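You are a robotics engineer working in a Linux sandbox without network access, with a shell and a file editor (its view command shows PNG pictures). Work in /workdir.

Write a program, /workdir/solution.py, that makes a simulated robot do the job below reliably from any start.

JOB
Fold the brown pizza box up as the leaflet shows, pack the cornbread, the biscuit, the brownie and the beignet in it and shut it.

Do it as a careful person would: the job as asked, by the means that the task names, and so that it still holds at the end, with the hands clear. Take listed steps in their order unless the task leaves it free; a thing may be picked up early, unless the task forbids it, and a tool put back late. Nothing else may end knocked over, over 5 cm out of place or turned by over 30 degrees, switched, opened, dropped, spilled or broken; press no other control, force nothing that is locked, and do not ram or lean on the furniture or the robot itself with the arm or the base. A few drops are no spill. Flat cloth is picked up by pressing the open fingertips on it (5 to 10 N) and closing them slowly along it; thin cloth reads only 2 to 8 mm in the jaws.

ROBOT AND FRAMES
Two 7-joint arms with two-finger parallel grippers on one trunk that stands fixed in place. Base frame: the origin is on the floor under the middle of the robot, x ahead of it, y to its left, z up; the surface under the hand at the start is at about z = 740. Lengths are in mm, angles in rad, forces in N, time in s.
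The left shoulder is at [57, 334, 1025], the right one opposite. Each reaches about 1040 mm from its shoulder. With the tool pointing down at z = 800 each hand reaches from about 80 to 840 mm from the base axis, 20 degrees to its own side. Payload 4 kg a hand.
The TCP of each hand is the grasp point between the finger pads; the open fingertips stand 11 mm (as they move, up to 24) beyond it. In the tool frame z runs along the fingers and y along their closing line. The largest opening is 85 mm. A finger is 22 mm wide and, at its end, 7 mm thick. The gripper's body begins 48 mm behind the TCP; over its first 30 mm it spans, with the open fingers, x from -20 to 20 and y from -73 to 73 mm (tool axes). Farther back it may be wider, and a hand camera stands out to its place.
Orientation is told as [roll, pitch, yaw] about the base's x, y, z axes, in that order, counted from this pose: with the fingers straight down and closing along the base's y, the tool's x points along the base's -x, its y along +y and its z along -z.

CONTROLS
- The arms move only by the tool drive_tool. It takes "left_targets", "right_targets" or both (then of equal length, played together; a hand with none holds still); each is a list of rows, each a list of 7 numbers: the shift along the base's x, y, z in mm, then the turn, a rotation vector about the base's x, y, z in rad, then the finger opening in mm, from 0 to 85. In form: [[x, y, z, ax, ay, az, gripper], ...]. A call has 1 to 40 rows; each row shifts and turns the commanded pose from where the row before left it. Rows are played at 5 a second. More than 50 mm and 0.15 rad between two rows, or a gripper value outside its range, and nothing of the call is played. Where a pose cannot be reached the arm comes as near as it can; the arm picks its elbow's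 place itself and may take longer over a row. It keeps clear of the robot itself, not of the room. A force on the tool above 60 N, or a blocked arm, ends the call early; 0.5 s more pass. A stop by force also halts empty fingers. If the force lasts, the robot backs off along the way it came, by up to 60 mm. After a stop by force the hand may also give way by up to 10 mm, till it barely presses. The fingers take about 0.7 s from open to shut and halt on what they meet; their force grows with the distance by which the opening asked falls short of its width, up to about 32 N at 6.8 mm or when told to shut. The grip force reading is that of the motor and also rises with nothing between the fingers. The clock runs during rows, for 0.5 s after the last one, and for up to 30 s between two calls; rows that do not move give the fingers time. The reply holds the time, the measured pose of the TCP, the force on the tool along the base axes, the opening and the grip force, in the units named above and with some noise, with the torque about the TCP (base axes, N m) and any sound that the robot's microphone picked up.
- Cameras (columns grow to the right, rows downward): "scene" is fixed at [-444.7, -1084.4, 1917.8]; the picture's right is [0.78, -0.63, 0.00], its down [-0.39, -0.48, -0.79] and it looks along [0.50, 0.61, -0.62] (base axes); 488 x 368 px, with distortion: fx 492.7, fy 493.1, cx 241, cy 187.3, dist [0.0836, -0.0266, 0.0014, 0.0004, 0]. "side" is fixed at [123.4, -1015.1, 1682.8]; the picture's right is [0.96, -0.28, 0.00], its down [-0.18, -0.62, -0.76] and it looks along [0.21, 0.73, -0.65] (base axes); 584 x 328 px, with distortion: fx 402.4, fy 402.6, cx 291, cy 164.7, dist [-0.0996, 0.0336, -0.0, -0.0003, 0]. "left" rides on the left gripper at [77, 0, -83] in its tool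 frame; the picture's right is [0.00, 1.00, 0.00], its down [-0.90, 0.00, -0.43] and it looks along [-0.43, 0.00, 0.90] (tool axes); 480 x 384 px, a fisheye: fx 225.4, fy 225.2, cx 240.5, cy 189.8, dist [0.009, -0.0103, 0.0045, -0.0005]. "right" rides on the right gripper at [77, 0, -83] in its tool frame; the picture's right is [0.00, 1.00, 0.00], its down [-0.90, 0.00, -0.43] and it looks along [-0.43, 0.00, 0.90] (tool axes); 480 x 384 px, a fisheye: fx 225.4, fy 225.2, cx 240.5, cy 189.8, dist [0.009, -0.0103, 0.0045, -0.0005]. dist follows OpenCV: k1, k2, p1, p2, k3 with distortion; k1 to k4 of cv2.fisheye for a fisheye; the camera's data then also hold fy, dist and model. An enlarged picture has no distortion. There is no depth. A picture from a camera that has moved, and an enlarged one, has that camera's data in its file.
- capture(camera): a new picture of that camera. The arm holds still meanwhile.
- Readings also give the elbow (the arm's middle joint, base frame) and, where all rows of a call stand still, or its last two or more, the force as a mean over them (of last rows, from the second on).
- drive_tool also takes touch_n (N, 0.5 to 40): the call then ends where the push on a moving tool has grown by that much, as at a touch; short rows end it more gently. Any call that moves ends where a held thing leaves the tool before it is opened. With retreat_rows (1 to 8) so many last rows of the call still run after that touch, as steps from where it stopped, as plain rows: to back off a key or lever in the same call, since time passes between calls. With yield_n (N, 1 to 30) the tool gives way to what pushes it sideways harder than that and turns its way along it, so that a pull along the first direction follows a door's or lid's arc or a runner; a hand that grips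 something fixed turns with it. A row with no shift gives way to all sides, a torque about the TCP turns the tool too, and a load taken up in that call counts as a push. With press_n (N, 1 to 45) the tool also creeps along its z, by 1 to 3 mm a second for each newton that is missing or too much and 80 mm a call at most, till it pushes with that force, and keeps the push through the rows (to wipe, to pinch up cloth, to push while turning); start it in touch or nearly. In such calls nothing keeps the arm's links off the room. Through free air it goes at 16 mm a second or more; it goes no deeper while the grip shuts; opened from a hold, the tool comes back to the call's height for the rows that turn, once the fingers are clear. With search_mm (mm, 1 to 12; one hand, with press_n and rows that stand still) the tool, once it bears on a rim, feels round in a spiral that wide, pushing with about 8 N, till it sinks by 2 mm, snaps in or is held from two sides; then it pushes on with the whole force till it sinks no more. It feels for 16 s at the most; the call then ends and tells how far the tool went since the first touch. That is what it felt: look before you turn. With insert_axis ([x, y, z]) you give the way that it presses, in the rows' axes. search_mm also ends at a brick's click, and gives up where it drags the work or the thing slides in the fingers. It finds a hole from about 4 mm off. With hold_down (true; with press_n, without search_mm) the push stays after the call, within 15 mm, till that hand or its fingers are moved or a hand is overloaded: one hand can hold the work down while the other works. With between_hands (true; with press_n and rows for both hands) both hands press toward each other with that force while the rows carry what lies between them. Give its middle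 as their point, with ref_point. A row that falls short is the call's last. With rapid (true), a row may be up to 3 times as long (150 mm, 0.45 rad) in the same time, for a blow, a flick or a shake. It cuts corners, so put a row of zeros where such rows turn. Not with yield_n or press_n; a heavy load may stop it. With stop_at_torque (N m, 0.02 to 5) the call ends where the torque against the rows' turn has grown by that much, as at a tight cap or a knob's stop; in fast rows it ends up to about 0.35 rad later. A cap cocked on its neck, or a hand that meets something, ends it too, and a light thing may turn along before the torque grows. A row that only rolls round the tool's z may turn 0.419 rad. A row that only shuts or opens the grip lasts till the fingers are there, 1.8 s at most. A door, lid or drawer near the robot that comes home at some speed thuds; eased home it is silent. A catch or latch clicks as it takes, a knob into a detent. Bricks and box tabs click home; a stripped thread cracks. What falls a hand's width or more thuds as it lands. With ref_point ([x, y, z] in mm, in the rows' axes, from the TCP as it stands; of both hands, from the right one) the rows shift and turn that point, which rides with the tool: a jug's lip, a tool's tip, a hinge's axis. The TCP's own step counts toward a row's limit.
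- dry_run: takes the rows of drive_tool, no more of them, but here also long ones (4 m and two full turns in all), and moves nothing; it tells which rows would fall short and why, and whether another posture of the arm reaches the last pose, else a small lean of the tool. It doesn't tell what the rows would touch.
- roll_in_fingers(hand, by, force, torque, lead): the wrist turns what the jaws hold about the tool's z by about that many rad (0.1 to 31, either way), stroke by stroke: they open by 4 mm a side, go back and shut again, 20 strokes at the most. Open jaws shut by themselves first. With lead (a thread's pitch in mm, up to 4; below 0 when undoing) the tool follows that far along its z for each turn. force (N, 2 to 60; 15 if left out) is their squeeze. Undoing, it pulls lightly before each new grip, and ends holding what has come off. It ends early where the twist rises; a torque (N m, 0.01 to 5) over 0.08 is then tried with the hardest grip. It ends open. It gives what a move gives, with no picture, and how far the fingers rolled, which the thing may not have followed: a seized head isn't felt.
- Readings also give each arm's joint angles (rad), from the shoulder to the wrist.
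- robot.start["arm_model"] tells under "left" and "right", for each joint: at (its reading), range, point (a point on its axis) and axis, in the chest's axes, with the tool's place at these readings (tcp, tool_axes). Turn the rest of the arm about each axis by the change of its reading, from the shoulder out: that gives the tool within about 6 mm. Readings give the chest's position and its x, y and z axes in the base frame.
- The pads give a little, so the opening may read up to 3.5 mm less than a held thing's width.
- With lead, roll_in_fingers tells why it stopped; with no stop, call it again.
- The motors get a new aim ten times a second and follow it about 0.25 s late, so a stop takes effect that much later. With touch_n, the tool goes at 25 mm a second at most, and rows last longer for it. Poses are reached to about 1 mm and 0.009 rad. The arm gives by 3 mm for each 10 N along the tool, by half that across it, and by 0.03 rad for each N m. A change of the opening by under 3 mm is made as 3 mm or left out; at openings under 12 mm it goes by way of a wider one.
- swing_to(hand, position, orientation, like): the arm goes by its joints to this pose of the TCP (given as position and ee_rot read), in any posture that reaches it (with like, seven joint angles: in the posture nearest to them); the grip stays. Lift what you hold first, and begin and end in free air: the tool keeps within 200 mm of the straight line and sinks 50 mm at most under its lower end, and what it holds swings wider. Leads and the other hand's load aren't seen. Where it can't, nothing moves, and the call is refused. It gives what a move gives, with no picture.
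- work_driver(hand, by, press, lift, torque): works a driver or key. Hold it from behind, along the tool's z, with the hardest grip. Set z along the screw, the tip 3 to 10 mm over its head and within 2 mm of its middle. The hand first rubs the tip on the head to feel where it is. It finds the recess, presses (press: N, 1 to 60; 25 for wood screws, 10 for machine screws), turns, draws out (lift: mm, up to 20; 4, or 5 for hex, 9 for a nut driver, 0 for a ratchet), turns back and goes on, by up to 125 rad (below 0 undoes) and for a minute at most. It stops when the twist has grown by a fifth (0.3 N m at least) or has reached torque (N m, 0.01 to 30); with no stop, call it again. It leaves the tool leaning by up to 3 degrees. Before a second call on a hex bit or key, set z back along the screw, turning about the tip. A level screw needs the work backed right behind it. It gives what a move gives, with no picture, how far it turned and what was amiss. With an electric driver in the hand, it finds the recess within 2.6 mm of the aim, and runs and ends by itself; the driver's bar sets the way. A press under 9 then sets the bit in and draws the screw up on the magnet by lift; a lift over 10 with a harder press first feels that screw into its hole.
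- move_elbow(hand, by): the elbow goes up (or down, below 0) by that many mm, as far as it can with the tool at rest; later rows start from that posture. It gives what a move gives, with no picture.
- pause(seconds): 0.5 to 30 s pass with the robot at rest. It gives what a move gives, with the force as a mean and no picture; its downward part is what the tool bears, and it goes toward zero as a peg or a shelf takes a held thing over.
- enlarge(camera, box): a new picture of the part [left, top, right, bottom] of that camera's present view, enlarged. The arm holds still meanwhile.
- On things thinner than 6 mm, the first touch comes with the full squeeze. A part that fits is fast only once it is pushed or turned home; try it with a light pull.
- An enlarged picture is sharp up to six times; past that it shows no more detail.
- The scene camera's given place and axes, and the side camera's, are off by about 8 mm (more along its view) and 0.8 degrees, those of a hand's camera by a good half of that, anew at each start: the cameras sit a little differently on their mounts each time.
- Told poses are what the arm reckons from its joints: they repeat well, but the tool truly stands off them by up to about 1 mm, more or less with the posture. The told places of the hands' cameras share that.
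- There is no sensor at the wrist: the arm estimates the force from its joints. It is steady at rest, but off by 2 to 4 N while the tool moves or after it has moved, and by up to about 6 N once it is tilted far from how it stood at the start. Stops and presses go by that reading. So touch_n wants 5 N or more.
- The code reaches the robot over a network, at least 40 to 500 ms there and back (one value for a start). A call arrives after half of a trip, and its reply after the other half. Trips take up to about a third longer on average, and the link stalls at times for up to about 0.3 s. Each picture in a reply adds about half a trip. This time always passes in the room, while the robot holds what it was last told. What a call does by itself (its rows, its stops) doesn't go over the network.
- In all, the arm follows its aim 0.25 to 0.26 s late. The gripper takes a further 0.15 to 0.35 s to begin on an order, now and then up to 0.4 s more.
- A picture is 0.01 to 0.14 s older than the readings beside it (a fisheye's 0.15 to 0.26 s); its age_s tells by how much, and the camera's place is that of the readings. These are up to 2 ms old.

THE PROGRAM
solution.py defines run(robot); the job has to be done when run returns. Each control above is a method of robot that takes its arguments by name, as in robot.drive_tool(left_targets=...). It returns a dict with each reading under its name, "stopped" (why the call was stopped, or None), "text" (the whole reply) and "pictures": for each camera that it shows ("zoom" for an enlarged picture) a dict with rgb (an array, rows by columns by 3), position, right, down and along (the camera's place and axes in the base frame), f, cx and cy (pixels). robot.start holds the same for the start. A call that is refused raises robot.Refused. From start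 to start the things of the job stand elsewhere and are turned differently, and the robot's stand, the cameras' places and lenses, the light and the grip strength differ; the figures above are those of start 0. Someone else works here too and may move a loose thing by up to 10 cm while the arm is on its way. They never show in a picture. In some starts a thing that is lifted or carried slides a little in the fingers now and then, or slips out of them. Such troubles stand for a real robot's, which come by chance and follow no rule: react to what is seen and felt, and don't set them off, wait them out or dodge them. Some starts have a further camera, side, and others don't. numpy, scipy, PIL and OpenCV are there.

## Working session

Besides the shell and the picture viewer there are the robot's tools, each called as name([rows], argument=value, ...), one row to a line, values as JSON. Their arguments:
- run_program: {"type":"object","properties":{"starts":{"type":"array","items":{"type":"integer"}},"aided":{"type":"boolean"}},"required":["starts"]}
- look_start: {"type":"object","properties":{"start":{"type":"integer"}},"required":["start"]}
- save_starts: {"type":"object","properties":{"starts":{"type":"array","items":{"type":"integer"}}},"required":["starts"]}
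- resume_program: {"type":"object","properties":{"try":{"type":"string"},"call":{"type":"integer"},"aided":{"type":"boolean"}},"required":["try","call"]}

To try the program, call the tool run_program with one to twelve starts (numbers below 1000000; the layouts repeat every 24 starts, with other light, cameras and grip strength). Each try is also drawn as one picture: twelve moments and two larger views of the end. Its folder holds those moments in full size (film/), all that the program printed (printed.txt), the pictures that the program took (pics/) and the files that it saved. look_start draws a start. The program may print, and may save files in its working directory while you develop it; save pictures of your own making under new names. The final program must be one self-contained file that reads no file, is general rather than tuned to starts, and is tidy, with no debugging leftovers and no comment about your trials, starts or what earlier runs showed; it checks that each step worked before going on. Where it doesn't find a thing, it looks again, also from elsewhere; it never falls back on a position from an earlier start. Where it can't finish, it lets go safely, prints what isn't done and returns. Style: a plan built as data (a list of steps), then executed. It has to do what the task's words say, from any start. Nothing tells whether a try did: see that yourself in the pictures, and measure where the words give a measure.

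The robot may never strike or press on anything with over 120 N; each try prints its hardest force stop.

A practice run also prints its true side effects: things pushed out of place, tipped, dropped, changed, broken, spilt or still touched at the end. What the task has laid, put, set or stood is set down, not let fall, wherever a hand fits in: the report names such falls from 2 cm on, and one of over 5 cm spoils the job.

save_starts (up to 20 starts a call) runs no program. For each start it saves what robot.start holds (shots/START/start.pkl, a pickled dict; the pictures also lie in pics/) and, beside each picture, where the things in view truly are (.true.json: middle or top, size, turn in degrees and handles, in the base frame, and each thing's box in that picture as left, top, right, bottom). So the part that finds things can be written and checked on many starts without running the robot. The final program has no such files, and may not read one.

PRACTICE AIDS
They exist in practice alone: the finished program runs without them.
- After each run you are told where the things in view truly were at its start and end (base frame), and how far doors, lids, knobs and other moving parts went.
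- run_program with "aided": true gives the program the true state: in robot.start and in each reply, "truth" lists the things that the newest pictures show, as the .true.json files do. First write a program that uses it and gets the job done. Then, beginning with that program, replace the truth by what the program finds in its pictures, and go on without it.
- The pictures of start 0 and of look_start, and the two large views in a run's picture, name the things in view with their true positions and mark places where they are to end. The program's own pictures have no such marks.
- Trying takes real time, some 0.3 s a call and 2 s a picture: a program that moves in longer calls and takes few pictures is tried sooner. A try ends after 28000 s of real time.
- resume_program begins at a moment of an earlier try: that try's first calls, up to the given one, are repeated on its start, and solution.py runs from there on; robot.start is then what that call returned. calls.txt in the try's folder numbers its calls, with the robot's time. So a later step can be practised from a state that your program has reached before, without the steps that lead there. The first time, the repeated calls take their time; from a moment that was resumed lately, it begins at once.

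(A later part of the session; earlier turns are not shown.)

run_program(starts=[74,75,76,77,78,79,80,81,82,83,84,85], aided=true)

```text
start 74: the program ran to its end; ended at 866 s after 459 calls; force stops 1, the hardest at 60 N; side effects: none; picture: runs/051_start74/film.png
truly, at the start (base frame, mm): brown pizza box middle [432.0, -233.0, 741.0], turned 174.0 degrees; cornbread middle [380.0, 136.0, 764.0], turned 111.0 degrees; brown pizza box inside top [432.0, -235.0, 743.0], turned 174.0 degrees; biscuit middle [356.0, 218.0, 765.0], turned 107.0 degrees; brownie middle [298.0, 112.0, 762.0], turned 104.0 degrees; beignet middle [274.0, 194.0, 764.0], turned 114.0 degrees; box leaflet middle [539.0, 235.0, 873.0], turned -90.0 degrees; brown pizza box left side middle [546.0, -244.0, 741.0], turned to -0.0 degrees (shut 90.0, open 0.0); brown pizza box left front ear middle [557.0, -127.0, 741.0], turned to -0.0 degrees (shut 90.0, open 0.0); brown pizza box front wall middle [444.0, -115.0, 741.0], turned to -0.0 degrees (shut 90.0, open 0.0); brown pizza box wall top middle [447.0, -84.0, 741.0], turned to -0.0 degrees (shut 90.0, open 0.0); brown pizza box inner wall middle [450.0, -54.0, 741.0], turned to -0.0 degrees (shut 90.0, open 0.0); brown pizza box left back ear middle [534.0, -361.0, 741.0], turned to 0.0 degrees (shut 90.0, open 0.0); brown pizza box back wall middle [421.0, -352.0, 741.0], turned to -0.0 degrees (shut 90.0, open 0.0); brown pizza box right side middle [319.0, -222.0, 741.0], turned to -0.0 degrees (shut 90.0, open 0.0); blue serving board middle [327.0, 165.0, 745.0], turned 107.0 degrees
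truly, at the end (base frame, mm): brown pizza box middle [378.0, -92.0, 741.0], turned 179.0 degrees; brown pizza box inside top [378.0, -94.0, 743.0], turned 179.0 degrees; biscuit middle [339.0, -130.0, 758.0], turned 133.0 degrees; brown pizza box lid middle [378.0, -99.0, 793.0], turned to 94.4 degrees (shut 90.0, open 0.0); brown pizza box wall top middle [380.0, -3.0, 797.0], turned to 85.5 degrees (shut 90.0, open 0.0); brown pizza box inner wall middle [380.0, -7.0, 770.0], turned to 93.7 degrees (shut 90.0, open 0.0); brown pizza box lid flap middle [379.0, -12.0, 767.0], turned to 85.5 degrees (shut 90.0, open 0.0); brown pizza box front wall middle [380.0, 0.0, 769.0], turned to 89.5 degrees (shut 90.0, open 0.0); brown pizza box right lid wing middle [295.0, -95.0, 771.0], turned to 88.9 degrees (shut 90.0, open 0.0); brown pizza box left lid wing middle [460.0, -98.0, 771.0], turned to 89.0 degrees (shut 90.0, open 0.0); brown pizza box right side middle [291.0, -90.0, 769.0], turned to 89.7 degrees (shut 90.0, open 0.0); brown pizza box right front ear middle [322.0, -2.0, 769.0], turned to 89.6 degrees (shut 90.0, open 0.0); brown pizza box left side middle [464.0, -94.0, 769.0], turned to 89.7 degrees (shut 90.0, open 0.0); brown pizza box left front ear middle [437.0, -5.0, 769.0], turned to 89.6 degrees (shut 90.0, open 0.0); brown pizza box back wall middle [376.0, -185.0, 769.0], turned to 87.8 degrees (shut 90.0, open 0.0); brown pizza box right back ear middle [319.0, -179.0, 769.0], turned to 89.6 degrees (shut 90.0, open 0.0)
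truly, parts that move: brown pizza box left side turns from 90 (shut) to 0 (open) degrees: -0 at the start, -0 to 143.8 on the way, 89.7 at the end; brown pizza box left front ear turns from 90 (shut) to 0 (open) degrees: -0 at the start, -20.9 to 136.4 on the way, 89.6 at the end; brown pizza box front wall turns from 90 (shut) to 0 (open) degrees: -0 at the start, -0.1 to 91 on the way, 89.5 at the end; brown pizza box wall top turns from 90 (shut) to 0 (open) degrees: -0 at the start, -0 to 94.2 on the way, 85.5 at the end; brown pizza box inner wall turns from 90 (shut) to 0 (open) degrees: -0 at the start, -0 to 123.2 on the way, 93.7 at the end; brown pizza box left back ear turns from 90 (shut) to 0 (open) degrees: 0 at the start, -20.9 to 136.8 on the way, 89.5 at the end; brown pizza box back wall turns from 90 (shut) to 0 (open) degrees: -0 at the start, -0.8 to 90.4 on the way, 87.8 at the end; brown pizza box right side turns from 90 (shut) to 0 (open) degrees: -0 at the start, -0 to 143.6 on the way, 89.7 at the end
fold the near wing: stopped in row 18 (right hand): the force on the tool passed its limit at 60 N (the readings are from after the stop); the commanded pose is now the measured one
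The box is folded, packed and shut.

start 75: the program ran to its end; ended at 917 s after 426 calls; force stops 0; side effects: none; picture: runs/051_start75/film.png
truly, at the start (base frame, mm): brown pizza box middle [474.0, -191.0, 741.0], turned 176.0 degrees; cornbread middle [322.0, 203.0, 764.0], turned -86.0 degrees; brown pizza box inside top [474.0, -193.0, 743.0], turned 176.0 degrees; biscuit middle [323.0, 118.0, 765.0], turned -90.0 degrees; brownie middle [407.0, 204.0, 762.0], turned -93.0 degrees; beignet middle [408.0, 119.0, 764.0], turned -83.0 degrees; box leaflet middle [584.0, 280.0, 873.0], turned -92.0 degrees; brown pizza box front wall middle [483.0, -72.0, 741.0], turned to -0.0 degrees (shut 90.0, open 0.0); brown pizza box wall top middle [485.0, -42.0, 741.0], turned to -0.0 degrees (shut 90.0, open 0.0); brown pizza box right front ear middle [369.0, -66.0, 741.0], turned to -0.0 degrees (shut 90.0, open 0.0); brown pizza box inner wall middle [487.0, -11.0, 741.0], turned to -0.0 degrees (shut 90.0, open 0.0); blue serving board middle [365.0, 161.0, 745.0], turned -90.0 degrees; brown pizza box right side middle [360.0, -183.0, 741.0], turned to -0.0 degrees (shut 90.0, open 0.0); brown pizza box left front ear middle [596.0, -83.0, 741.0], turned to -0.0 degrees (shut 90.0, open 0.0); brown pizza box left side middle [588.0, -200.0, 741.0], turned to -0.0 degrees (shut 90.0, open 0.0); brown pizza box back wall middle [465.0, -310.0, 741.0], turned to -0.0 degrees (shut 90.0, open 0.0)
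truly, at the end (base frame, mm): brown pizza box middle [438.0, -97.0, 741.0], turned 179.0 degrees; cornbread middle [322.0, 203.0, 764.0], turned -86.0 degrees; brown pizza box inside top [438.0, -99.0, 743.0], turned 179.0 degrees; biscuit middle [323.0, 118.0, 765.0], turned -90.0 degrees; brownie middle [407.0, 204.0, 762.0], turned -93.0 degrees; beignet middle [388.0, 142.0, 764.0], turned -82.0 degrees; brown pizza box inner wall middle [440.0, 2.0, 798.0], turned to 70.8 degrees (shut 90.0, open 0.0); brown pizza box wall top middle [441.0, 29.0, 788.0], turned to 42.8 degrees (shut 90.0, open 0.0); brown pizza box right front ear middle [380.0, -4.0, 771.0], turned to 83.3 degrees (shut 90.0, open 0.0); brown pizza box left front ear middle [500.0, -7.0, 772.0], turned to 83.1 degrees (shut 90.0, open 0.0); brown pizza box front wall middle [441.0, 12.0, 763.0], turned to 51.6 degrees (shut 90.0, open 0.0); brown pizza box right side middle [349.0, -95.0, 769.0], turned to 84.9 degrees (shut 90.0, open 0.0); brown pizza box left side middle [527.0, -99.0, 769.0], turned to 84.6 degrees (shut 90.0, open 0.0); brown pizza box lid middle [432.0, -330.0, 741.0], turned to 0.0 degrees (shut 90.0, open 0.0); brown pizza box left back ear middle [496.0, -192.0, 772.0], turned to 79.3 degrees (shut 90.0, open 0.0); brown pizza box right back ear middle [375.0, -189.0, 771.0], turned to 80.2 degrees (shut 90.0, open 0.0)
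truly, parts that move: brown pizza box front wall turns from 90 (shut) to 0 (open) degrees: -0 at the start, -0.1 to 92.4 on the way, 51.6 at the end; brown pizza box wall top turns from 90 (shut) to 0 (open) degrees: -0 at the start, -0 to 76.6 on the way, 42.8 at the end; brown pizza box right front ear turns from 90 (shut) to 0 (open) degrees: -0 at the start, -18.5 to 138.1 on the way, 83.3 at the end; brown pizza box inner wall turns from 90 (shut) to 0 (open) degrees: -0 at the start, -0 to 121.3 on the way, 70.8 at the end; brown pizza box right side turns from 90 (shut) to 0 (open) degrees: -0 at the start, -0 to 143 on the way, 84.9 at the end; brown pizza box left front ear turns from 90 (shut) to 0 (open) degrees: -0 at the start, -15.1 to 137.8 on the way, 83.1 at the end; brown pizza box left side turns from 90 (shut) to 0 (open) degrees: -0 at the start, -0 to 142 on the way, 84.6 at the end; brown pizza box back wall turns from 90 (shut) to 0 (open) degrees: -0 at the start, -3 to 0.4 on the way, -0 at the end
roll the front wall and lock it: the wall has slipped off the finger
roll the front wall and lock it: stopped in row 4 (left hand): the arm was blocked; the commanded pose is now the measured one
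roll the front wall and lock it: the wall has slipped off the finger
Not done: roll the front wall and lock it; fold the near wing; fold the far wing; fold the flap; raise the back wall; pack the cornbread; pack the biscuit; pack the brownie; pack the beignet; check the packing; shut the lid

start 76: the program ran to its end; ended at 712 s after 441 calls; force stops 0; side effects: biscuit broken; picture: runs/051_start76/film.png
truly, at the start (base frame, mm): brown pizza box middle [319.0, -231.0, 741.0], turned 179.0 degrees; cornbread middle [354.0, 118.0, 764.0], turned 80.0 degrees; brown pizza box inside top [319.0, -233.0, 743.0], turned 179.0 degrees; biscuit middle [375.0, 200.0, 765.0], turned 76.0 degrees; brownie middle [272.0, 139.0, 762.0], turned 73.0 degrees; beignet middle [293.0, 221.0, 764.0], turned 83.0 degrees; box leaflet middle [539.0, 185.0, 873.0], turned -90.0 degrees; brown pizza box left front ear middle [435.0, -116.0, 741.0], turned to -0.0 degrees (shut 90.0, open 0.0); brown pizza box left side middle [433.0, -233.0, 741.0], turned to -0.0 degrees (shut 90.0, open 0.0); brown pizza box front wall middle [321.0, -112.0, 741.0], turned to -0.0 degrees (shut 90.0, open 0.0); brown pizza box wall top middle [322.0, -81.0, 741.0], turned to -0.0 degrees (shut 90.0, open 0.0); brown pizza box inner wall middle [322.0, -51.0, 741.0], turned to -0.0 degrees (shut 90.0, open 0.0); brown pizza box left back ear middle [431.0, -351.0, 741.0], turned to 0.0 degrees (shut 90.0, open 0.0); blue serving board middle [324.0, 170.0, 745.0], turned 76.0 degrees; door lever middle [672.0, 612.0, 1021.0], turned to -0.0 degrees (shut 0.0, open 40.0); brown pizza box back wall middle [317.0, -351.0, 741.0], turned to -0.0 degrees (shut 90.0,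 open 0.0)
truly, at the end (base frame, mm): brown pizza box middle [372.0, -143.0, 741.0], turned 178.0 degrees; cornbread middle [408.0, -181.0, 757.0], turned 90.0 degrees; brown pizza box inside top [372.0, -145.0, 743.0], turned 178.0 degrees; biscuit middle [377.0, 202.0, 765.0], turned 77.0 degrees; brownie middle [272.0, 139.0, 762.0], turned 73.0 degrees; beignet middle [293.0, 221.0, 764.0], turned 83.0 degrees; brown pizza box lid flap middle [364.0, -409.0, 909.0], turned to 52.9 degrees (shut 90.0, open 0.0); brown pizza box wall top middle [375.0, -55.0, 797.0], turned to 86.0 degrees (shut 90.0, open 0.0); brown pizza box inner wall middle [375.0, -58.0, 770.0], turned to 93.2 degrees (shut 90.0, open 0.0); brown pizza box front wall middle [375.0, -51.0, 769.0], turned to 89.5 degrees (shut 90.0, open 0.0); brown pizza box left front ear middle [433.0, -56.0, 770.0], turned to 89.6 degrees (shut 90.0, open 0.0); brown pizza box left side middle [459.0, -146.0, 769.0], turned to 89.0 degrees (shut 90.0, open 0.0); brown pizza box right front ear middle [318.0, -53.0, 770.0], turned to 89.6 degrees (shut 90.0, open 0.0); brown pizza box right side middle [286.0, -140.0, 769.0], turned to 89.0 degrees (shut 90.0, open 0.0); brown pizza box left back ear middle [427.0, -236.0, 770.0], turned to 84.4 degrees (shut 90.0, open 0.0); brown pizza box right back ear middle [312.0, -232.0, 770.0], turned to 84.4 degrees (shut 90.0, open 0.0)
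truly, parts that move: brown pizza box left front ear turns from 90 (shut) to 0 (open) degrees: -0 at the start, -22 to 136.7 on the way, 89.6 at the end; brown pizza box left side turns from 90 (shut) to 0 (open) degrees: -0 at the start, -0 to 144.2 on the way, 89 at the end; brown pizza box front wall turns from 90 (shut) to 0 (open) degrees: -0 at the start, -0.1 to 90.6 on the way, 89.5 at the end; brown pizza box wall top turns from 90 (shut) to 0 (open) degrees: -0 at the start, -0 to 94.5 on the way, 86 at the end; brown pizza box inner wall turns from 90 (shut) to 0 (open) degrees: -0 at the start, -0 to 120.9 on the way, 93.2 at the end; brown pizza box left back ear turns from 90 (shut) to 0 (open) degrees: 0 at the start, -21.9 to 137.3 on the way, 84.4 at the end; door lever turns from 0 (shut) to 40 (open) degrees: -0 at the start, -0 to -0 on the way, -0 at the end; brown pizza box back wall turns from 90 (shut) to 0 (open) degrees: -0 at the start, -1.1 to 85.4 on the way, 35.4 at the end
pack the biscuit: stopped in row 6 (left hand): the force on the tool changed by as much as was asked; the commanded pose now lies on the row's line, as far along as the tool got
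pack the biscuit: the fingers do not feel the biscuit
pack the biscuit: the fingers do not feel the biscuit
pack the biscuit: the fingers do not feel the biscuit
pack the biscuit: the fingers do not feel the biscuit
pack the biscuit: the fingers do not feel the biscuit
Not done: pack the biscuit; pack the brownie; pack the beignet; check the packing; shut the lid

start 77: the program ran to its end; ended at 792 s after 497 calls; force stops 0; side effects: none; picture: runs/051_start77/film.png
truly, at the start (base frame, mm): brown pizza box middle [343.0, -198.0, 741.0], turned -163.0 degrees; cornbread middle [369.0, 254.0, 764.0], turned 174.0 degrees; brown pizza box inside top [343.0, -199.0, 743.0], turned -163.0 degrees; biscuit middle [285.0, 268.0, 765.0], turned 170.0 degrees; brownie middle [355.0, 170.0, 762.0], turned 167.0 degrees; beignet middle [271.0, 184.0, 764.0], turned 177.0 degrees; box leaflet middle [539.0, 235.0, 873.0], turned -90.0 degrees; door lever middle [672.0, 661.0, 1021.0], turned to -0.0 degrees (shut 0.0, open 40.0); brown pizza box left front ear middle [417.0, -52.0, 741.0], turned to -0.0 degrees (shut 90.0, open 0.0); brown pizza box wall top middle [298.0, -54.0, 741.0], turned to -0.0 degrees (shut 90.0, open 0.0); brown pizza box front wall middle [307.0, -84.0, 741.0], turned to -0.0 degrees (shut 90.0, open 0.0); brown pizza box inner wall middle [289.0, -25.0, 741.0], turned to -0.0 degrees (shut 90.0, open 0.0); brown pizza box left side middle [452.0, -164.0, 741.0], turned to -0.0 degrees (shut 90.0, open 0.0); blue serving board middle [320.0, 219.0, 745.0], turned 170.0 degrees; brown pizza box right front ear middle [199.0, -119.0, 741.0], turned to -0.0 degrees (shut 90.0, open 0.0); brown pizza box right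 side middle [234.0, -232.0, 741.0], turned to 0.0 degrees (shut 90.0, open 0.0)
truly, at the end (base frame, mm): brown pizza box middle [371.0, -92.0, 741.0], turned 179.0 degrees; cornbread middle [411.0, -130.0, 757.0], turned 179.0 degrees; biscuit middle [337.0, -133.0, 758.0], turned -119.0 degrees; brownie middle [410.0, -56.0, 755.0], turned 179.0 degrees; beignet middle [340.0, -57.0, 757.0], turned -91.0 degrees; brown pizza box lid middle [371.0, -97.0, 793.0], turned to 92.2 degrees (shut 90.0, open 0.0); brown pizza box wall top middle [373.0, -3.0, 797.0], turned to 80.7 degrees (shut 90.0, open 0.0); brown pizza box inner wall middle [373.0, -7.0, 770.0], turned to 98.4 degrees (shut 90.0, open 0.0); brown pizza box lid flap middle [373.0, -11.0, 767.0], turned to 88.0 degrees (shut 90.0, open 0.0); brown pizza box front wall middle [373.0, 0.0, 769.0], turned to 89.6 degrees (shut 90.0, open 0.0); brown pizza box right lid wing middle [289.0, -93.0, 771.0], turned to 88.7 degrees (shut 90.0, open 0.0); brown pizza box left lid wing middle [454.0, -96.0, 771.0], turned to 88.1 degrees (shut 90.0, open 0.0); brown pizza box right side middle [285.0, -91.0, 769.0], turned to 89.5 degrees (shut 90.0, open 0.0); brown pizza box left side middle [458.0, -93.0, 769.0], turned to 89.5 degrees (shut 90.0, open 0.0); brown pizza box back wall middle [370.0, -183.0, 769.0], turned to 90.0 degrees (shut 90.0, open 0.0); brown pizza box right back ear middle [313.0, -179.0, 769.0], turned to 89.6 degrees (shut 90.0, open 0.0)
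truly, parts that move: door lever turns from 0 (shut) to 40 (open) degrees: -0 at the start, -0 to -0 on the way, -0 at the end; brown pizza box left front ear turns from 90 (shut) to 0 (open) degrees: -0 at the start, -17.1 to 135.6 on the way, 89.6 at the end; brown pizza box wall top turns from 90 (shut) to 0 (open) degrees: -0 at the start, -0 to 88.2 on the way, 80.7 at the end; brown pizza box front wall turns from 90 (shut) to 0 (open) degrees: -0 at the start, -0.1 to 90.9 on the way, 89.6 at the end; brown pizza box inner wall turns from 90 (shut) to 0 (open) degrees: -0 at the start, -0 to 121.1 on the way, 98.4 at the end; brown pizza box left side turns from 90 (shut) to 0 (open) degrees: -0 at the start, -0 to 142.5 on the way, 89.5 at the end; brown pizza box right front ear turns from 90 (shut) to 0 (open) degrees: -0 at the start, -19.8 to 137 on the way, 89.6 at the end; brown pizza box right side turns from 90 (shut) to 0 (open) degrees: 0 at the start, 0 to 143.4 on the way, 89.5 at the end
pack the cornbread: the fingers do not feel the cornbread
pack the beignet: the beignet is not in the hand
The box is folded, packed and shut.

start 78: the program ran to its end; ended at 797 s after 466 calls; force stops 0; side effects: none; picture: runs/051_start78/film.png
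truly, at the start (base frame, mm): brown pizza box middle [524.0, -257.0, 741.0], turned 177.0 degrees; cornbread middle [418.0, 132.0, 764.0], turned 87.0 degrees; brown pizza box inside top [524.0, -258.0, 743.0], turned 177.0 degrees; biscuit middle [428.0, 216.0, 765.0], turned 83.0 degrees; brownie middle [334.0, 142.0, 762.0], turned 80.0 degrees; beignet middle [344.0, 226.0, 764.0], turned 90.0 degrees; box leaflet middle [589.0, 185.0, 873.0], turned -90.0 degrees; blue serving board middle [381.0, 179.0, 745.0], turned 83.0 degrees; brown pizza box front wall middle [531.0, -138.0, 741.0], turned to -0.0 degrees (shut 90.0, open 0.0); brown pizza box right side middle [410.0, -250.0, 741.0], turned to -0.0 degrees (shut 90.0, open 0.0); brown pizza box wall top middle [533.0, -107.0, 741.0], turned to -0.0 degrees (shut 90.0, open 0.0); brown pizza box right front ear middle [417.0, -133.0, 741.0], turned to -0.0 degrees (shut 90.0, open 0.0); brown pizza box inner wall middle [534.0, -76.0, 741.0], turned to -0.0 degrees (shut 90.0, open 0.0); brown pizza box left side middle [638.0, -263.0, 741.0], turned to -0.0 degrees (shut 90.0, open 0.0); brown pizza box left front ear middle [645.0, -146.0, 741.0], turned to -0.0 degrees (shut 90.0, open 0.0); brown pizza box back wall middle [517.0, -376.0, 741.0], turned to -0.0 degrees (shut 90.0, open 0.0)
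truly, at the end (base frame, mm): brown pizza box middle [420.0, -142.0, 741.0], turned 179.0 degrees; cornbread middle [456.0, -179.0, 757.0], turned 90.0 degrees; brown pizza box inside top [420.0, -144.0, 743.0], turned 179.0 degrees; biscuit middle [384.0, -181.0, 758.0], turned 109.0 degrees; brownie middle [455.0, -103.0, 755.0], turned 89.0 degrees; beignet middle [344.0, 226.0, 764.0], turned 90.0 degrees; brown pizza box lid flap middle [417.0, -408.0, 909.0], turned to 52.7 degrees (shut 90.0, open 0.0); brown pizza box wall top middle [421.0, -54.0, 797.0], turned to 84.7 degrees (shut 90.0, open 0.0); brown pizza box inner wall middle [421.0, -57.0, 770.0], turned to 94.6 degrees (shut 90.0, open 0.0); brown pizza box front wall middle [421.0, -50.0, 769.0], turned to 89.5 degrees (shut 90.0, open 0.0); brown pizza box right front ear middle [363.0, -53.0, 770.0], turned to 89.8 degrees (shut 90.0, open 0.0); brown pizza box left front ear middle [478.0, -54.0, 770.0], turned to 89.8 degrees (shut 90.0, open 0.0); brown pizza box right side middle [333.0, -141.0, 769.0], turned to 88.9 degrees (shut 90.0, open 0.0); brown pizza box left side middle [507.0, -143.0, 769.0], turned to 88.9 degrees (shut 90.0, open 0.0); brown pizza box right back ear middle [361.0, -233.0, 770.0], turned to 84.3 degrees (shut 90.0, open 0.0); brown pizza box left back ear middle [477.0, -234.0, 770.0], turned to 84.3 degrees (shut 90.0, open 0.0)
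truly, parts that move: brown pizza box front wall turns from 90 (shut) to 0 (open) degrees: -0 at the start, -0.1 to 91.6 on the way, 89.5 at the end; brown pizza box right side turns from 90 (shut) to 0 (open) degrees: -0 at the start, -0 to 143.6 on the way, 88.9 at the end; brown pizza box wall top turns from 90 (shut) to 0 (open) degrees: -0 at the start, -0 to 94.6 on the way, 84.7 at the end; brown pizza box right front ear turns from 90 (shut) to 0 (open) degrees: -0 at the start, -20.3 to 136.8 on the way, 89.8 at the end; brown pizza box inner wall turns from 90 (shut) to 0 (open) degrees: -0 at the start, -0 to 122.6 on the way, 94.6 at the end; brown pizza box left side turns from 90 (shut) to 0 (open) degrees: -0 at the start, -0 to 142.8 on the way, 88.9 at the end; brown pizza box left front ear turns from 90 (shut) to 0 (open) degrees: -0 at the start, -18 to 137.3 on the way, 89.8 at the end; brown pizza box back wall turns from 90 (shut) to 0 (open) degrees: -0 at the start, -0.7 to 84.4 on the way, 35.1 at the end
pack the beignet: the beignet has been moved
pack the beignet: the beignet has been moved
pack the beignet: the beignet has been moved
pack the beignet: the beignet has been moved
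pack the beignet: the beignet has been moved
pack the beignet: the beignet has been moved
Not done: pack the beignet; check the packing; shut the lid

start 79: the program ran to its end; ended at 929 s after 512 calls; force stops 0; side effects: none; picture: runs/051_start79/film.png
truly, at the start (base frame, mm): brown pizza box middle [384.0, -175.0, 741.0], turned -153.0 degrees; cornbread middle [282.0, 273.0, 764.0], turned -88.0 degrees; brown pizza box inside top [384.0, -176.0, 743.0], turned -153.0 degrees; biscuit middle [280.0, 188.0, 765.0], turned -92.0 degrees; brownie middle [367.0, 270.0, 762.0], turned -95.0 degrees; beignet middle [365.0, 185.0, 764.0], turned -85.0 degrees; box leaflet middle [533.0, 293.0, 873.0], turned -88.0 degrees; brown pizza box left front ear middle [431.0, -18.0, 741.0], turned to -0.0 degrees (shut 90.0, open 0.0); brown pizza box wall top middle [315.0, -41.0, 741.0], turned to -0.0 degrees (shut 90.0, open 0.0); brown pizza box front wall middle [329.0, -69.0, 741.0], turned to -0.0 degrees (shut 90.0, open 0.0); brown pizza box inner wall middle [301.0, -14.0, 741.0], turned to -0.0 degrees (shut 90.0, open 0.0); brown pizza box left side middle [485.0, -122.0, 741.0], turned to -0.0 degrees (shut 90.0, open 0.0); brown pizza box right front ear middle [228.0, -122.0, 741.0], turned to -0.0 degrees (shut 90.0, open 0.0); blue serving board middle [323.0, 229.0, 745.0], turned -92.0 degrees; brown pizza box right side middle [282.0, -227.0, 741.0], turned to -0.0 degrees (shut 90.0, open 0.0); brown pizza box left back ear middle [539.0, -227.0, 741.0], turned to 0.0 degrees (shut 90.0, open 0.0)
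truly, at the end (base frame, mm): brown pizza box middle [378.0, -58.0, 741.0], turned 179.0 degrees; cornbread middle [415.0, -95.0, 757.0], turned -1.0 degrees; brown pizza box inside top [378.0, -59.0, 743.0], turned 179.0 degrees; biscuit middle [343.0, -96.0, 758.0], turned -27.0 degrees; brownie middle [415.0, -24.0, 755.0], turned -91.0 degrees; beignet middle [345.0, -22.0, 757.0], turned -92.0 degrees; brown pizza box lid middle [378.0, -63.0, 793.0], turned to 92.4 degrees (shut 90.0, open 0.0); brown pizza box wall top middle [380.0, 31.0, 797.0], turned to 82.9 degrees (shut 90.0, open 0.0); brown pizza box inner wall middle [380.0, 27.0, 770.0], turned to 96.3 degrees (shut 90.0, open 0.0); brown pizza box lid flap middle [380.0, 23.0, 767.0], turned to 87.8 degrees (shut 90.0, open 0.0); brown pizza box front wall middle [380.0, 34.0, 769.0], turned to 89.5 degrees (shut 90.0, open 0.0); brown pizza box right lid wing middle [296.0, -58.0, 771.0], turned to 90.2 degrees (shut 90.0, open 0.0); brown pizza box left lid wing middle [461.0, -62.0, 771.0], turned to 88.3 degrees (shut 90.0, open 0.0); brown pizza box left side middle [465.0, -60.0, 769.0], turned to 89.5 degrees (shut 90.0, open 0.0); brown pizza box right side middle [291.0, -56.0, 769.0], turned to 89.5 degrees (shut 90.0, open 0.0); brown pizza box right front ear middle [323.0, 32.0, 769.0], turned to 89.6 degrees (shut 90.0, open 0.0)
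truly, parts that move: brown pizza box left front ear turns from 90 (shut) to 0 (open) degrees: -0 at the start, -17.8 to 137.4 on the way, 89.6 at the end; brown pizza box wall top turns from 90 (shut) to 0 (open) degrees: -0 at the start, -0 to 92.3 on the way, 82.9 at the end; brown pizza box front wall turns from 90 (shut) to 0 (open) degrees: -0 at the start, -0.1 to 90.8 on the way, 89.5 at the end; brown pizza box inner wall turns from 90 (shut) to 0 (open) degrees: -0 at the start, -0 to 120.9 on the way, 96.3 at the end; brown pizza box left side turns from 90 (shut) to 0 (open) degrees: -0 at the start, -0 to 142.7 on the way, 89.5 at the end; brown pizza box right front ear turns from 90 (shut) to 0 (open) degrees: -0 at the start, -19.5 to 136.8 on the way, 89.6 at the end; brown pizza box right side turns from 90 (shut) to 0 (open) degrees: -0 at the start, -0 to 143.3 on the way, 89.5 at the end; brown pizza box left back ear turns from 90 (shut) to 0 (open) degrees: 0 at the start, -17.7 to 136.4 on the way, 89.6 at the end
pack the biscuit: the biscuit has been moved
pack the biscuit: the biscuit has been moved
check the packing: the biscuit has been moved
The box is folded, packed and shut.

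start 80: the program ran to its end; ended at 744 s after 457 calls; force stops 0; side effects: none; picture: runs/051_start80/film.png
truly, at the start (base frame, mm): brown pizza box middle [495.0, -123.0, 741.0], turned 170.0 degrees; cornbread middle [338.0, 275.0, 764.0], turned -94.0 degrees; brown pizza box inside top [494.0, -125.0, 743.0], turned 170.0 degrees; biscuit middle [326.0, 191.0, 765.0], turned -98.0 degrees; brownie middle [422.0, 263.0, 762.0], turned -101.0 degrees; beignet middle [410.0, 179.0, 764.0], turned -91.0 degrees; box leaflet middle [589.0, 335.0, 873.0], turned -90.0 degrees; brown pizza box back wall middle [475.0, -241.0, 741.0], turned to -0.0 degrees (shut 90.0, open 0.0); brown pizza box left side middle [607.0, -142.0, 741.0], turned to -0.0 degrees (shut 90.0, open 0.0); brown pizza box left back ear middle [588.0, -258.0, 741.0], turned to 0.0 degrees (shut 90.0, open 0.0); brown pizza box right side middle [382.0, -104.0, 741.0], turned to -0.0 degrees (shut 90.0, open 0.0); brown pizza box front wall middle [514.0, -5.0, 741.0], turned to -0.0 degrees (shut 90.0, open 0.0); brown pizza box right back ear middle [363.0, -220.0, 741.0], turned to 0.0 degrees (shut 90.0, open 0.0); brown pizza box left front ear middle [626.0, -26.0, 741.0], turned to -0.0 degrees (shut 90.0, open 0.0); brown pizza box wall top middle [519.0, 25.0, 741.0], turned to -0.0 degrees (shut 90.0, open 0.0); brown pizza box lid middle [456.0, -353.0, 741.0], turned to 0.0 degrees (shut 90.0, open 0.0)
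truly, at the end (base frame, mm): brown pizza box middle [422.0, -58.0, 741.0], turned 179.0 degrees; cornbread middle [458.0, -99.0, 757.0], turned -91.0 degrees; brown pizza box inside top [422.0, -60.0, 743.0], turned 179.0 degrees; biscuit middle [386.0, -98.0, 758.0], turned -69.0 degrees; brownie middle [459.0, -24.0, 755.0], turned -90.0 degrees; beignet middle [388.0, -24.0, 757.0], turned -91.0 degrees; brown pizza box lid middle [422.0, -65.0, 793.0], turned to 93.9 degrees (shut 90.0, open 0.0); brown pizza box wall top middle [423.0, 30.0, 797.0], turned to 83.8 degrees (shut 90.0, open 0.0); brown pizza box inner wall middle [423.0, 26.0, 770.0], turned to 95.4 degrees (shut 90.0, open 0.0); brown pizza box lid flap middle [423.0, 22.0, 767.0], turned to 86.0 degrees (shut 90.0, open 0.0); brown pizza box front wall middle [423.0, 33.0, 769.0], turned to 89.5 degrees (shut 90.0, open 0.0); brown pizza box right lid wing middle [339.0, -62.0, 771.0], turned to 88.9 degrees (shut 90.0, open 0.0); brown pizza box left lid wing middle [504.0, -63.0, 771.0], turned to 88.6 degrees (shut 90.0, open 0.0); brown pizza box right side middle [335.0, -58.0, 769.0], turned to 89.6 degrees (shut 90.0, open 0.0); brown pizza box left side middle [509.0, -59.0, 769.0], turned to 89.6 degrees (shut 90.0, open 0.0); brown pizza box right front ear middle [366.0, 31.0, 769.0], turned to 89.6 degrees (shut 90.0, open 0.0)
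truly, parts that move: brown pizza box back wall turns from 90 (shut) to 0 (open) degrees: -0 at the start, -0.9 to 90.4 on the way, 88.2 at the end; brown pizza box left side turns from 90 (shut) to 0 (open) degrees: -0 at the start, -0 to 143.2 on the way, 89.6 at the end; brown pizza box left back ear turns from 90 (shut) to 0 (open) degrees: 0 at the start, -19.1 to 136.9 on the way, 89.5 at the end; brown pizza box right side turns from 90 (shut) to 0 (open) degrees: -0 at the start, -0 to 143.1 on the way, 89.6 at the end; brown pizza box front wall turns from 90 (shut) to 0 (open) degrees: -0 at the start, -0.1 to 92.3 on the way, 89.5 at the end; brown pizza box right back ear turns from 90 (shut) to 0 (open) degrees: 0 at the start, -18.7 to 138.3 on the way, 89.5 at the end; brown pizza box left front ear turns from 90 (shut) to 0 (open) degrees: -0 at the start, -19.1 to 135.6 on the way, 89.6 at the end; brown pizza box wall top turns from 90 (shut) to 0 (open) degrees: -0 at the start, -0 to 90.5 on the way, 83.8 at the end
pack the brownie: the brownie has been moved
The box is folded, packed and shut.

start 81: the program ran to its end; ended at 750 s after 409 calls; force stops 0; side effects: none; picture: runs/051_start81/film.png
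truly, at the start (base frame, mm): brown pizza box middle [463.0, -234.0, 741.0], turned 155.0 degrees; cornbread middle [398.0, 188.0, 764.0], turned -89.0 degrees; brown pizza box inside top [462.0, -235.0, 743.0], turned 155.0 degrees; biscuit middle [394.0, 104.0, 765.0], turned -93.0 degrees; brownie middle [483.0, 184.0, 762.0], turned -96.0 degrees; beignet middle [479.0, 99.0, 764.0], turned -86.0 degrees; box leaflet middle [639.0, 285.0, 873.0], turned -90.0 degrees; blue serving board middle [438.0, 144.0, 745.0], turned -93.0 degrees; brown pizza box left side middle [566.0, -283.0, 741.0], turned to -0.0 degrees (shut 90.0, open 0.0); brown pizza box front wall middle [514.0, -126.0, 741.0], turned to -0.0 degrees (shut 90.0, open 0.0); brown pizza box left front ear middle [616.0, -176.0, 741.0], turned to -0.0 degrees (shut 90.0, open 0.0); brown pizza box wall top middle [527.0, -98.0, 741.0], turned to -0.0 degrees (shut 90.0, open 0.0); brown pizza box right side middle [360.0, -185.0, 741.0], turned to -0.0 degrees (shut 90.0, open 0.0); brown pizza box back wall middle [412.0, -342.0, 741.0], turned to -0.0 degrees (shut 90.0, open 0.0); brown pizza box inner wall middle [540.0, -71.0, 741.0], turned to -0.0 degrees (shut 90.0, open 0.0); brown pizza box left back ear middle [516.0, -389.0, 741.0], turned to 0.0 degrees (shut 90.0, open 0.0)
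truly, at the end (base frame, mm): brown pizza box middle [471.0, -61.0, 741.0], turned 179.0 degrees; cornbread middle [506.0, -98.0, 757.0], turned -92.0 degrees; brown pizza box inside top [471.0, -63.0, 743.0], turned 179.0 degrees; biscuit middle [434.0, -98.0, 758.0], turned -71.0 degrees; brownie middle [509.0, -29.0, 755.0], turned -91.0 degrees; beignet middle [435.0, -24.0, 757.0], turned -92.0 degrees; brown pizza box lid middle [471.0, -66.0, 794.0], turned to 92.3 degrees (shut 90.0, open 0.0); brown pizza box wall top middle [473.0, 28.0, 797.0], turned to 84.9 degrees (shut 90.0, open 0.0); brown pizza box inner wall middle [473.0, 24.0, 770.0], turned to 94.3 degrees (shut 90.0, open 0.0); brown pizza box lid flap middle [473.0, 20.0, 768.0], turned to 87.9 degrees (shut 90.0, open 0.0); brown pizza box front wall middle [473.0, 31.0, 769.0], turned to 89.5 degrees (shut 90.0, open 0.0); brown pizza box right lid wing middle [389.0, -61.0, 772.0], turned to 90.5 degrees (shut 90.0, open 0.0); brown pizza box left lid wing middle [553.0, -66.0, 772.0], turned to 88.7 degrees (shut 90.0, open 0.0); brown pizza box right side middle [384.0, -59.0, 769.0], turned to 89.5 degrees (shut 90.0, open 0.0); brown pizza box right front ear middle [416.0, 29.0, 769.0], turned to 89.6 degrees (shut 90.0, open 0.0); brown pizza box left front ear middle [530.0, 26.0, 769.0], turned to 89.6 degrees (shut 90.0, open 0.0)
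truly, parts that move: brown pizza box left side turns from 90 (shut) to 0 (open) degrees: -0 at the start, -0 to 141.5 on the way, 89.5 at the end; brown pizza box front wall turns from 90 (shut) to 0 (open) degrees: -0 at the start, -0.1 to 91.2 on the way, 89.5 at the end; brown pizza box left front ear turns from 90 (shut) to 0 (open) degrees: -0 at the start, -14.1 to 136.2 on the way, 89.6 at the end; brown pizza box wall top turns from 90 (shut) to 0 (open) degrees: -0 at the start, -0 to 94.4 on the way, 84.9 at the end; brown pizza box right side turns from 90 (shut) to 0 (open) degrees: -0 at the start, -0 to 142.6 on the way, 89.5 at the end; brown pizza box back wall turns from 90 (shut) to 0 (open) degrees: -0 at the start, -1.3 to 90.4 on the way, 89.5 at the end; brown pizza box inner wall turns from 90 (shut) to 0 (open) degrees: -0 at the start, -0 to 122.9 on the way, 94.3 at the end; brown pizza box left back ear turns from 90 (shut) to 0 (open) degrees: 0 at the start, -14.1 to 136.9 on the way, 89.6 at the end
The box is folded, packed and shut.

start 82: the program ran to its end; ended at 710 s after 432 calls; force stops 0; side effects: none; picture: runs/051_start82/film.png
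truly, at the start (base frame, mm): brown pizza box middle [445.0, -264.0, 741.0], turned 178.0 degrees; cornbread middle [370.0, 222.0, 764.0], turned -91.0 degrees; brown pizza box inside top [445.0, -265.0, 743.0], turned 178.0 degrees; biscuit middle [363.0, 137.0, 765.0], turned -95.0 degrees; brownie middle [455.0, 215.0, 762.0], turned -98.0 degrees; beignet middle [448.0, 130.0, 764.0], turned -88.0 degrees; brown pizza box left front ear middle [563.0, -150.0, 741.0], turned to -0.0 degrees (shut 90.0, open 0.0); brown pizza box front wall middle [449.0, -144.0, 741.0], turned to -0.0 degrees (shut 90.0, open 0.0); brown pizza box wall top middle [450.0, -113.0, 741.0], turned to -0.0 degrees (shut 90.0, open 0.0); brown pizza box inner wall middle [451.0, -83.0, 741.0], turned to -0.0 degrees (shut 90.0, open 0.0); brown pizza box left side middle [559.0, -267.0, 741.0], turned to -0.0 degrees (shut 90.0, open 0.0); box leaflet middle [624.0, 192.0, 873.0], turned -92.0 degrees; brown pizza box right front ear middle [335.0, -142.0, 741.0], turned to -0.0 degrees (shut 90.0, open 0.0); blue serving board middle [409.0, 176.0, 745.0], turned -95.0 degrees; brown pizza box right side middle [331.0, -260.0, 741.0], turned to -0.0 degrees (shut 90.0, open 0.0); brown pizza box left back ear middle [555.0, -385.0, 741.0], turned to 0.0 degrees (shut 90.0, open 0.0)
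truly, at the end (base frame, mm): brown pizza box middle [469.0, -135.0, 741.0], turned 179.0 degrees; cornbread middle [505.0, -171.0, 757.0], turned -1.0 degrees; brown pizza box inside top [469.0, -137.0, 743.0], turned 179.0 degrees; biscuit middle [433.0, -172.0, 758.0], turned -65.0 degrees; brownie middle [506.0, -100.0, 755.0], turned -90.0 degrees; beignet middle [435.0, -96.0, 757.0], turned -90.0 degrees; brown pizza box lid middle [469.0, -142.0, 794.0], turned to 93.7 degrees (shut 90.0, open 0.0); brown pizza box wall top middle [470.0, -46.0, 797.0], turned to 85.9 degrees (shut 90.0, open 0.0); brown pizza box inner wall middle [470.0, -50.0, 770.0], turned to 93.3 degrees (shut 90.0, open 0.0); brown pizza box lid flap middle [470.0, -55.0, 768.0], turned to 86.2 degrees (shut 90.0, open 0.0); brown pizza box front wall middle [470.0, -43.0, 769.0], turned to 89.5 degrees (shut 90.0, open 0.0); brown pizza box right lid wing middle [387.0, -138.0, 772.0], turned to 88.9 degrees (shut 90.0, open 0.0); brown pizza box left lid wing middle [552.0, -140.0, 772.0], turned to 88.1 degrees (shut 90.0, open 0.0); brown pizza box left side middle [556.0, -136.0, 769.0], turned to 89.6 degrees (shut 90.0, open 0.0); brown pizza box left front ear middle [527.0, -47.0, 769.0], turned to 89.6 degrees (shut 90.0, open 0.0); brown pizza box right side middle [382.0, -134.0, 769.0], turned to 89.6 degrees (shut 90.0, open 0.0)
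truly, parts that move: brown pizza box left front ear turns from 90 (shut) to 0 (open) degrees: -0 at the start, -16.6 to 134.2 on the way, 89.6 at the end; brown pizza box front wall turns from 90 (shut) to 0 (open) degrees: -0 at the start, -0.1 to 90.6 on the way, 89.5 at the end; brown pizza box wall top turns from 90 (shut) to 0 (open) degrees: -0 at the start, -0 to 94.5 on the way, 85.9 at the end; brown pizza box inner wall turns from 90 (shut) to 0 (open) degrees: -0 at the start, -0 to 121.9 on the way, 93.3 at the end; brown pizza box left side turns from 90 (shut) to 0 (open) degrees: -0 at the start, -0 to 142.2 on the way, 89.6 at the end; brown pizza box right front ear turns from 90 (shut) to 0 (open) degrees: -0 at the start, -16.2 to 135.5 on the way, 89.6 at the end; brown pizza box right side turns from 90 (shut) to 0 (open) degrees: -0 at the start, -0 to 142.1 on the way, 89.6 at the end; brown pizza box left back ear turns from 90 (shut) to 0 (open) degrees: 0 at the start, -16.6 to 136.8 on the way, 89.5 at the end
pack the cornbread: the fingers do not feel the cornbread
The box is folded, packed and shut.

start 83: the program ran to its end; ended at 741 s after 413 calls; force stops 0; side effects: none; picture: runs/051_start83/film.png
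truly, at the start (base frame, mm): brown pizza box middle [538.0, -241.0, 741.0], turned -166.0 degrees; cornbread middle [512.0, 128.0, 764.0], turned 93.0 degrees; brown pizza box inside top [538.0, -242.0, 743.0], turned -166.0 degrees; biscuit middle [513.0, 213.0, 765.0], turned 89.0 degrees; brownie middle [427.0, 130.0, 762.0], turned 86.0 degrees; beignet middle [428.0, 215.0, 764.0], turned 96.0 degrees; box leaflet middle [677.0, 169.0, 873.0], turned -87.0 degrees; blue serving board middle [470.0, 171.0, 745.0], turned 89.0 degrees; brown pizza box front wall middle [510.0, -125.0, 741.0], turned to -0.0 degrees (shut 90.0, open 0.0); brown pizza box wall top middle [502.0, -95.0, 741.0], turned to -0.0 degrees (shut 90.0, open 0.0); brown pizza box inner wall middle [495.0, -65.0, 741.0], turned to -0.0 degrees (shut 90.0, open 0.0); brown pizza box right front ear middle [399.0, -154.0, 741.0], turned to -0.0 degrees (shut 90.0, open 0.0); brown pizza box left front ear middle [621.0, -100.0, 741.0], turned to -0.0 degrees (shut 90.0, open 0.0); brown pizza box right side middle [427.0, -268.0, 741.0], turned to -0.0 degrees (shut 90.0, open 0.0); brown pizza box left side middle [649.0, -214.0, 741.0], turned to -0.0 degrees (shut 90.0, open 0.0); brown pizza box back wall middle [566.0, -357.0, 741.0], turned to -0.0 degrees (shut 90.0, open 0.0)
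truly, at the end (base frame, mm): brown pizza box middle [520.0, -165.0, 741.0], turned 180.0 degrees; cornbread middle [558.0, -200.0, 757.0], turned 90.0 degrees; biscuit middle [485.0, -204.0, 758.0], turned 117.0 degrees; brownie middle [556.0, -125.0, 755.0], turned 90.0 degrees; beignet middle [486.0, -128.0, 757.0], turned 89.0 degrees; brown pizza box lid middle [520.0, -170.0, 794.0], turned to 92.7 degrees (shut 90.0, open 0.0); brown pizza box wall top middle [521.0, -76.0, 797.0], turned to 86.5 degrees (shut 90.0, open 0.0); brown pizza box inner wall middle [520.0, -80.0, 770.0], turned to 92.7 degrees (shut 90.0, open 0.0); brown pizza box lid flap middle [520.0, -84.0, 768.0], turned to 87.4 degrees (shut 90.0, open 0.0); brown pizza box front wall middle [521.0, -73.0, 769.0], turned to 89.5 degrees (shut 90.0, open 0.0); brown pizza box right lid wing middle [437.0, -167.0, 772.0], turned to 88.1 degrees (shut 90.0, open 0.0); brown pizza box left lid wing middle [603.0, -168.0, 772.0], turned to 88.1 degrees (shut 90.0, open 0.0); brown pizza box right side middle [433.0, -164.0, 769.0], turned to 89.5 degrees (shut 90.0, open 0.0); brown pizza box left front ear middle [578.0, -76.0, 769.0], turned to 89.6 degrees (shut 90.0, open 0.0); brown pizza box left side middle [607.0, -165.0, 769.0], turned to 89.5 degrees (shut 90.0, open 0.0); brown pizza box back wall middle [520.0, -257.0, 769.0], turned to 89.1 degrees (shut 90.0, open 0.0)
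truly, parts that move: brown pizza box front wall turns from 90 (shut) to 0 (open) degrees: -0 at the start, -0.1 to 90.8 on the way, 89.5 at the end; brown pizza box wall top turns from 90 (shut) to 0 (open) degrees: -0 at the start, -0 to 94.5 on the way, 86.5 at the end; brown pizza box inner wall turns from 90 (shut) to 0 (open) degrees: -0 at the start, -0 to 122.6 on the way, 92.7 at the end; brown pizza box right front ear turns from 90 (shut) to 0 (open) degrees: -0 at the start, -16.5 to 139.3 on the way, 89.6 at the end; brown pizza box left front ear turns from 90 (shut) to 0 (open) degrees: -0 at the start, -12.4 to 136.2 on the way, 89.6 at the end; brown pizza box right side turns from 90 (shut) to 0 (open) degrees: -0 at the start, -0 to 142.2 on the way, 89.5 at the end; brown pizza box left side turns from 90 (shut) to 0 (open) degrees: -0 at the start, -0 to 140.7 on the way, 89.5 at the end; brown pizza box back wall turns from 90 (shut) to 0 (open) degrees: -0 at the start, -1.1 to 90.4 on the way, 89.1 at the end
The box is folded, packed and shut.

start 84: the program ran to its end; ended at 871 s after 426 calls; force stops 0; side effects: none; picture: runs/051_start84/film.png
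truly, at the start (base frame, mm): brown pizza box middle [496.0, -210.0, 741.0], turned 154.0 degrees; cornbread middle [472.0, 212.0, 764.0], turned 170.0 degrees; brown pizza box inside top [495.0, -211.0, 743.0], turned 154.0 degrees; biscuit middle [390.0, 232.0, 765.0], turned 166.0 degrees; brownie middle [452.0, 129.0, 762.0], turned 163.0 degrees; beignet middle [369.0, 150.0, 764.0], turned 173.0 degrees; box leaflet middle [639.0, 235.0, 873.0], turned -90.0 degrees; blue serving board middle [421.0, 181.0, 745.0], turned 166.0 degrees; brown pizza box right side middle [393.0, -160.0, 741.0], turned to -0.0 degrees (shut 90.0, open 0.0); brown pizza box right front ear middle [445.0, -54.0, 741.0], turned to -0.0 degrees (shut 90.0, open 0.0); brown pizza box front wall middle [548.0, -103.0, 741.0], turned to -0.0 degrees (shut 90.0, open 0.0); brown pizza box right back ear middle [342.0, -266.0, 741.0], turned to 0.0 degrees (shut 90.0, open 0.0); brown pizza box wall top middle [562.0, -75.0, 741.0], turned to -0.0 degrees (shut 90.0, open 0.0); brown pizza box back wall middle [444.0, -317.0, 741.0], turned to -0.0 degrees (shut 90.0, open 0.0); brown pizza box inner wall middle [575.0, -48.0, 741.0], turned to -0.0 degrees (shut 90.0, open 0.0); brown pizza box left side middle [599.0, -260.0, 741.0], turned to -0.0 degrees (shut 90.0, open 0.0)
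truly, at the end (base frame, mm): brown pizza box middle [474.0, -97.0, 741.0], turned 179.0 degrees; cornbread middle [511.0, -136.0, 757.0], turned 178.0 degrees; brown pizza box inside top [474.0, -99.0, 743.0], turned 179.0 degrees; biscuit middle [440.0, -134.0, 758.0], turned -169.0 degrees; brownie middle [512.0, -60.0, 755.0], turned 179.0 degrees; beignet middle [442.0, -61.0, 757.0], turned 178.0 degrees; brown pizza box lid middle [474.0, -104.0, 794.0], turned to 94.1 degrees (shut 90.0, open 0.0); brown pizza box wall top middle [476.0, -8.0, 797.0], turned to 86.4 degrees (shut 90.0, open 0.0); brown pizza box inner wall middle [476.0, -12.0, 770.0], turned to 92.8 degrees (shut 90.0, open 0.0); brown pizza box lid flap middle [476.0, -17.0, 768.0], turned to 85.7 degrees (shut 90.0, open 0.0); brown pizza box front wall middle [476.0, -5.0, 769.0], turned to 89.5 degrees (shut 90.0, open 0.0); brown pizza box right lid wing middle [392.0, -100.0, 772.0], turned to 90.2 degrees (shut 90.0, open 0.0); brown pizza box left lid wing middle [557.0, -103.0, 772.0], turned to 88.1 degrees (shut 90.0, open 0.0); brown pizza box right side middle [387.0, -95.0, 769.0], turned to 89.6 degrees (shut 90.0, open 0.0); brown pizza box right front ear middle [419.0, -7.0, 769.0], turned to 89.6 degrees (shut 90.0, open 0.0); brown pizza box left side middle [561.0, -99.0, 769.0], turned to 89.6 degrees (shut 90.0, open 0.0)
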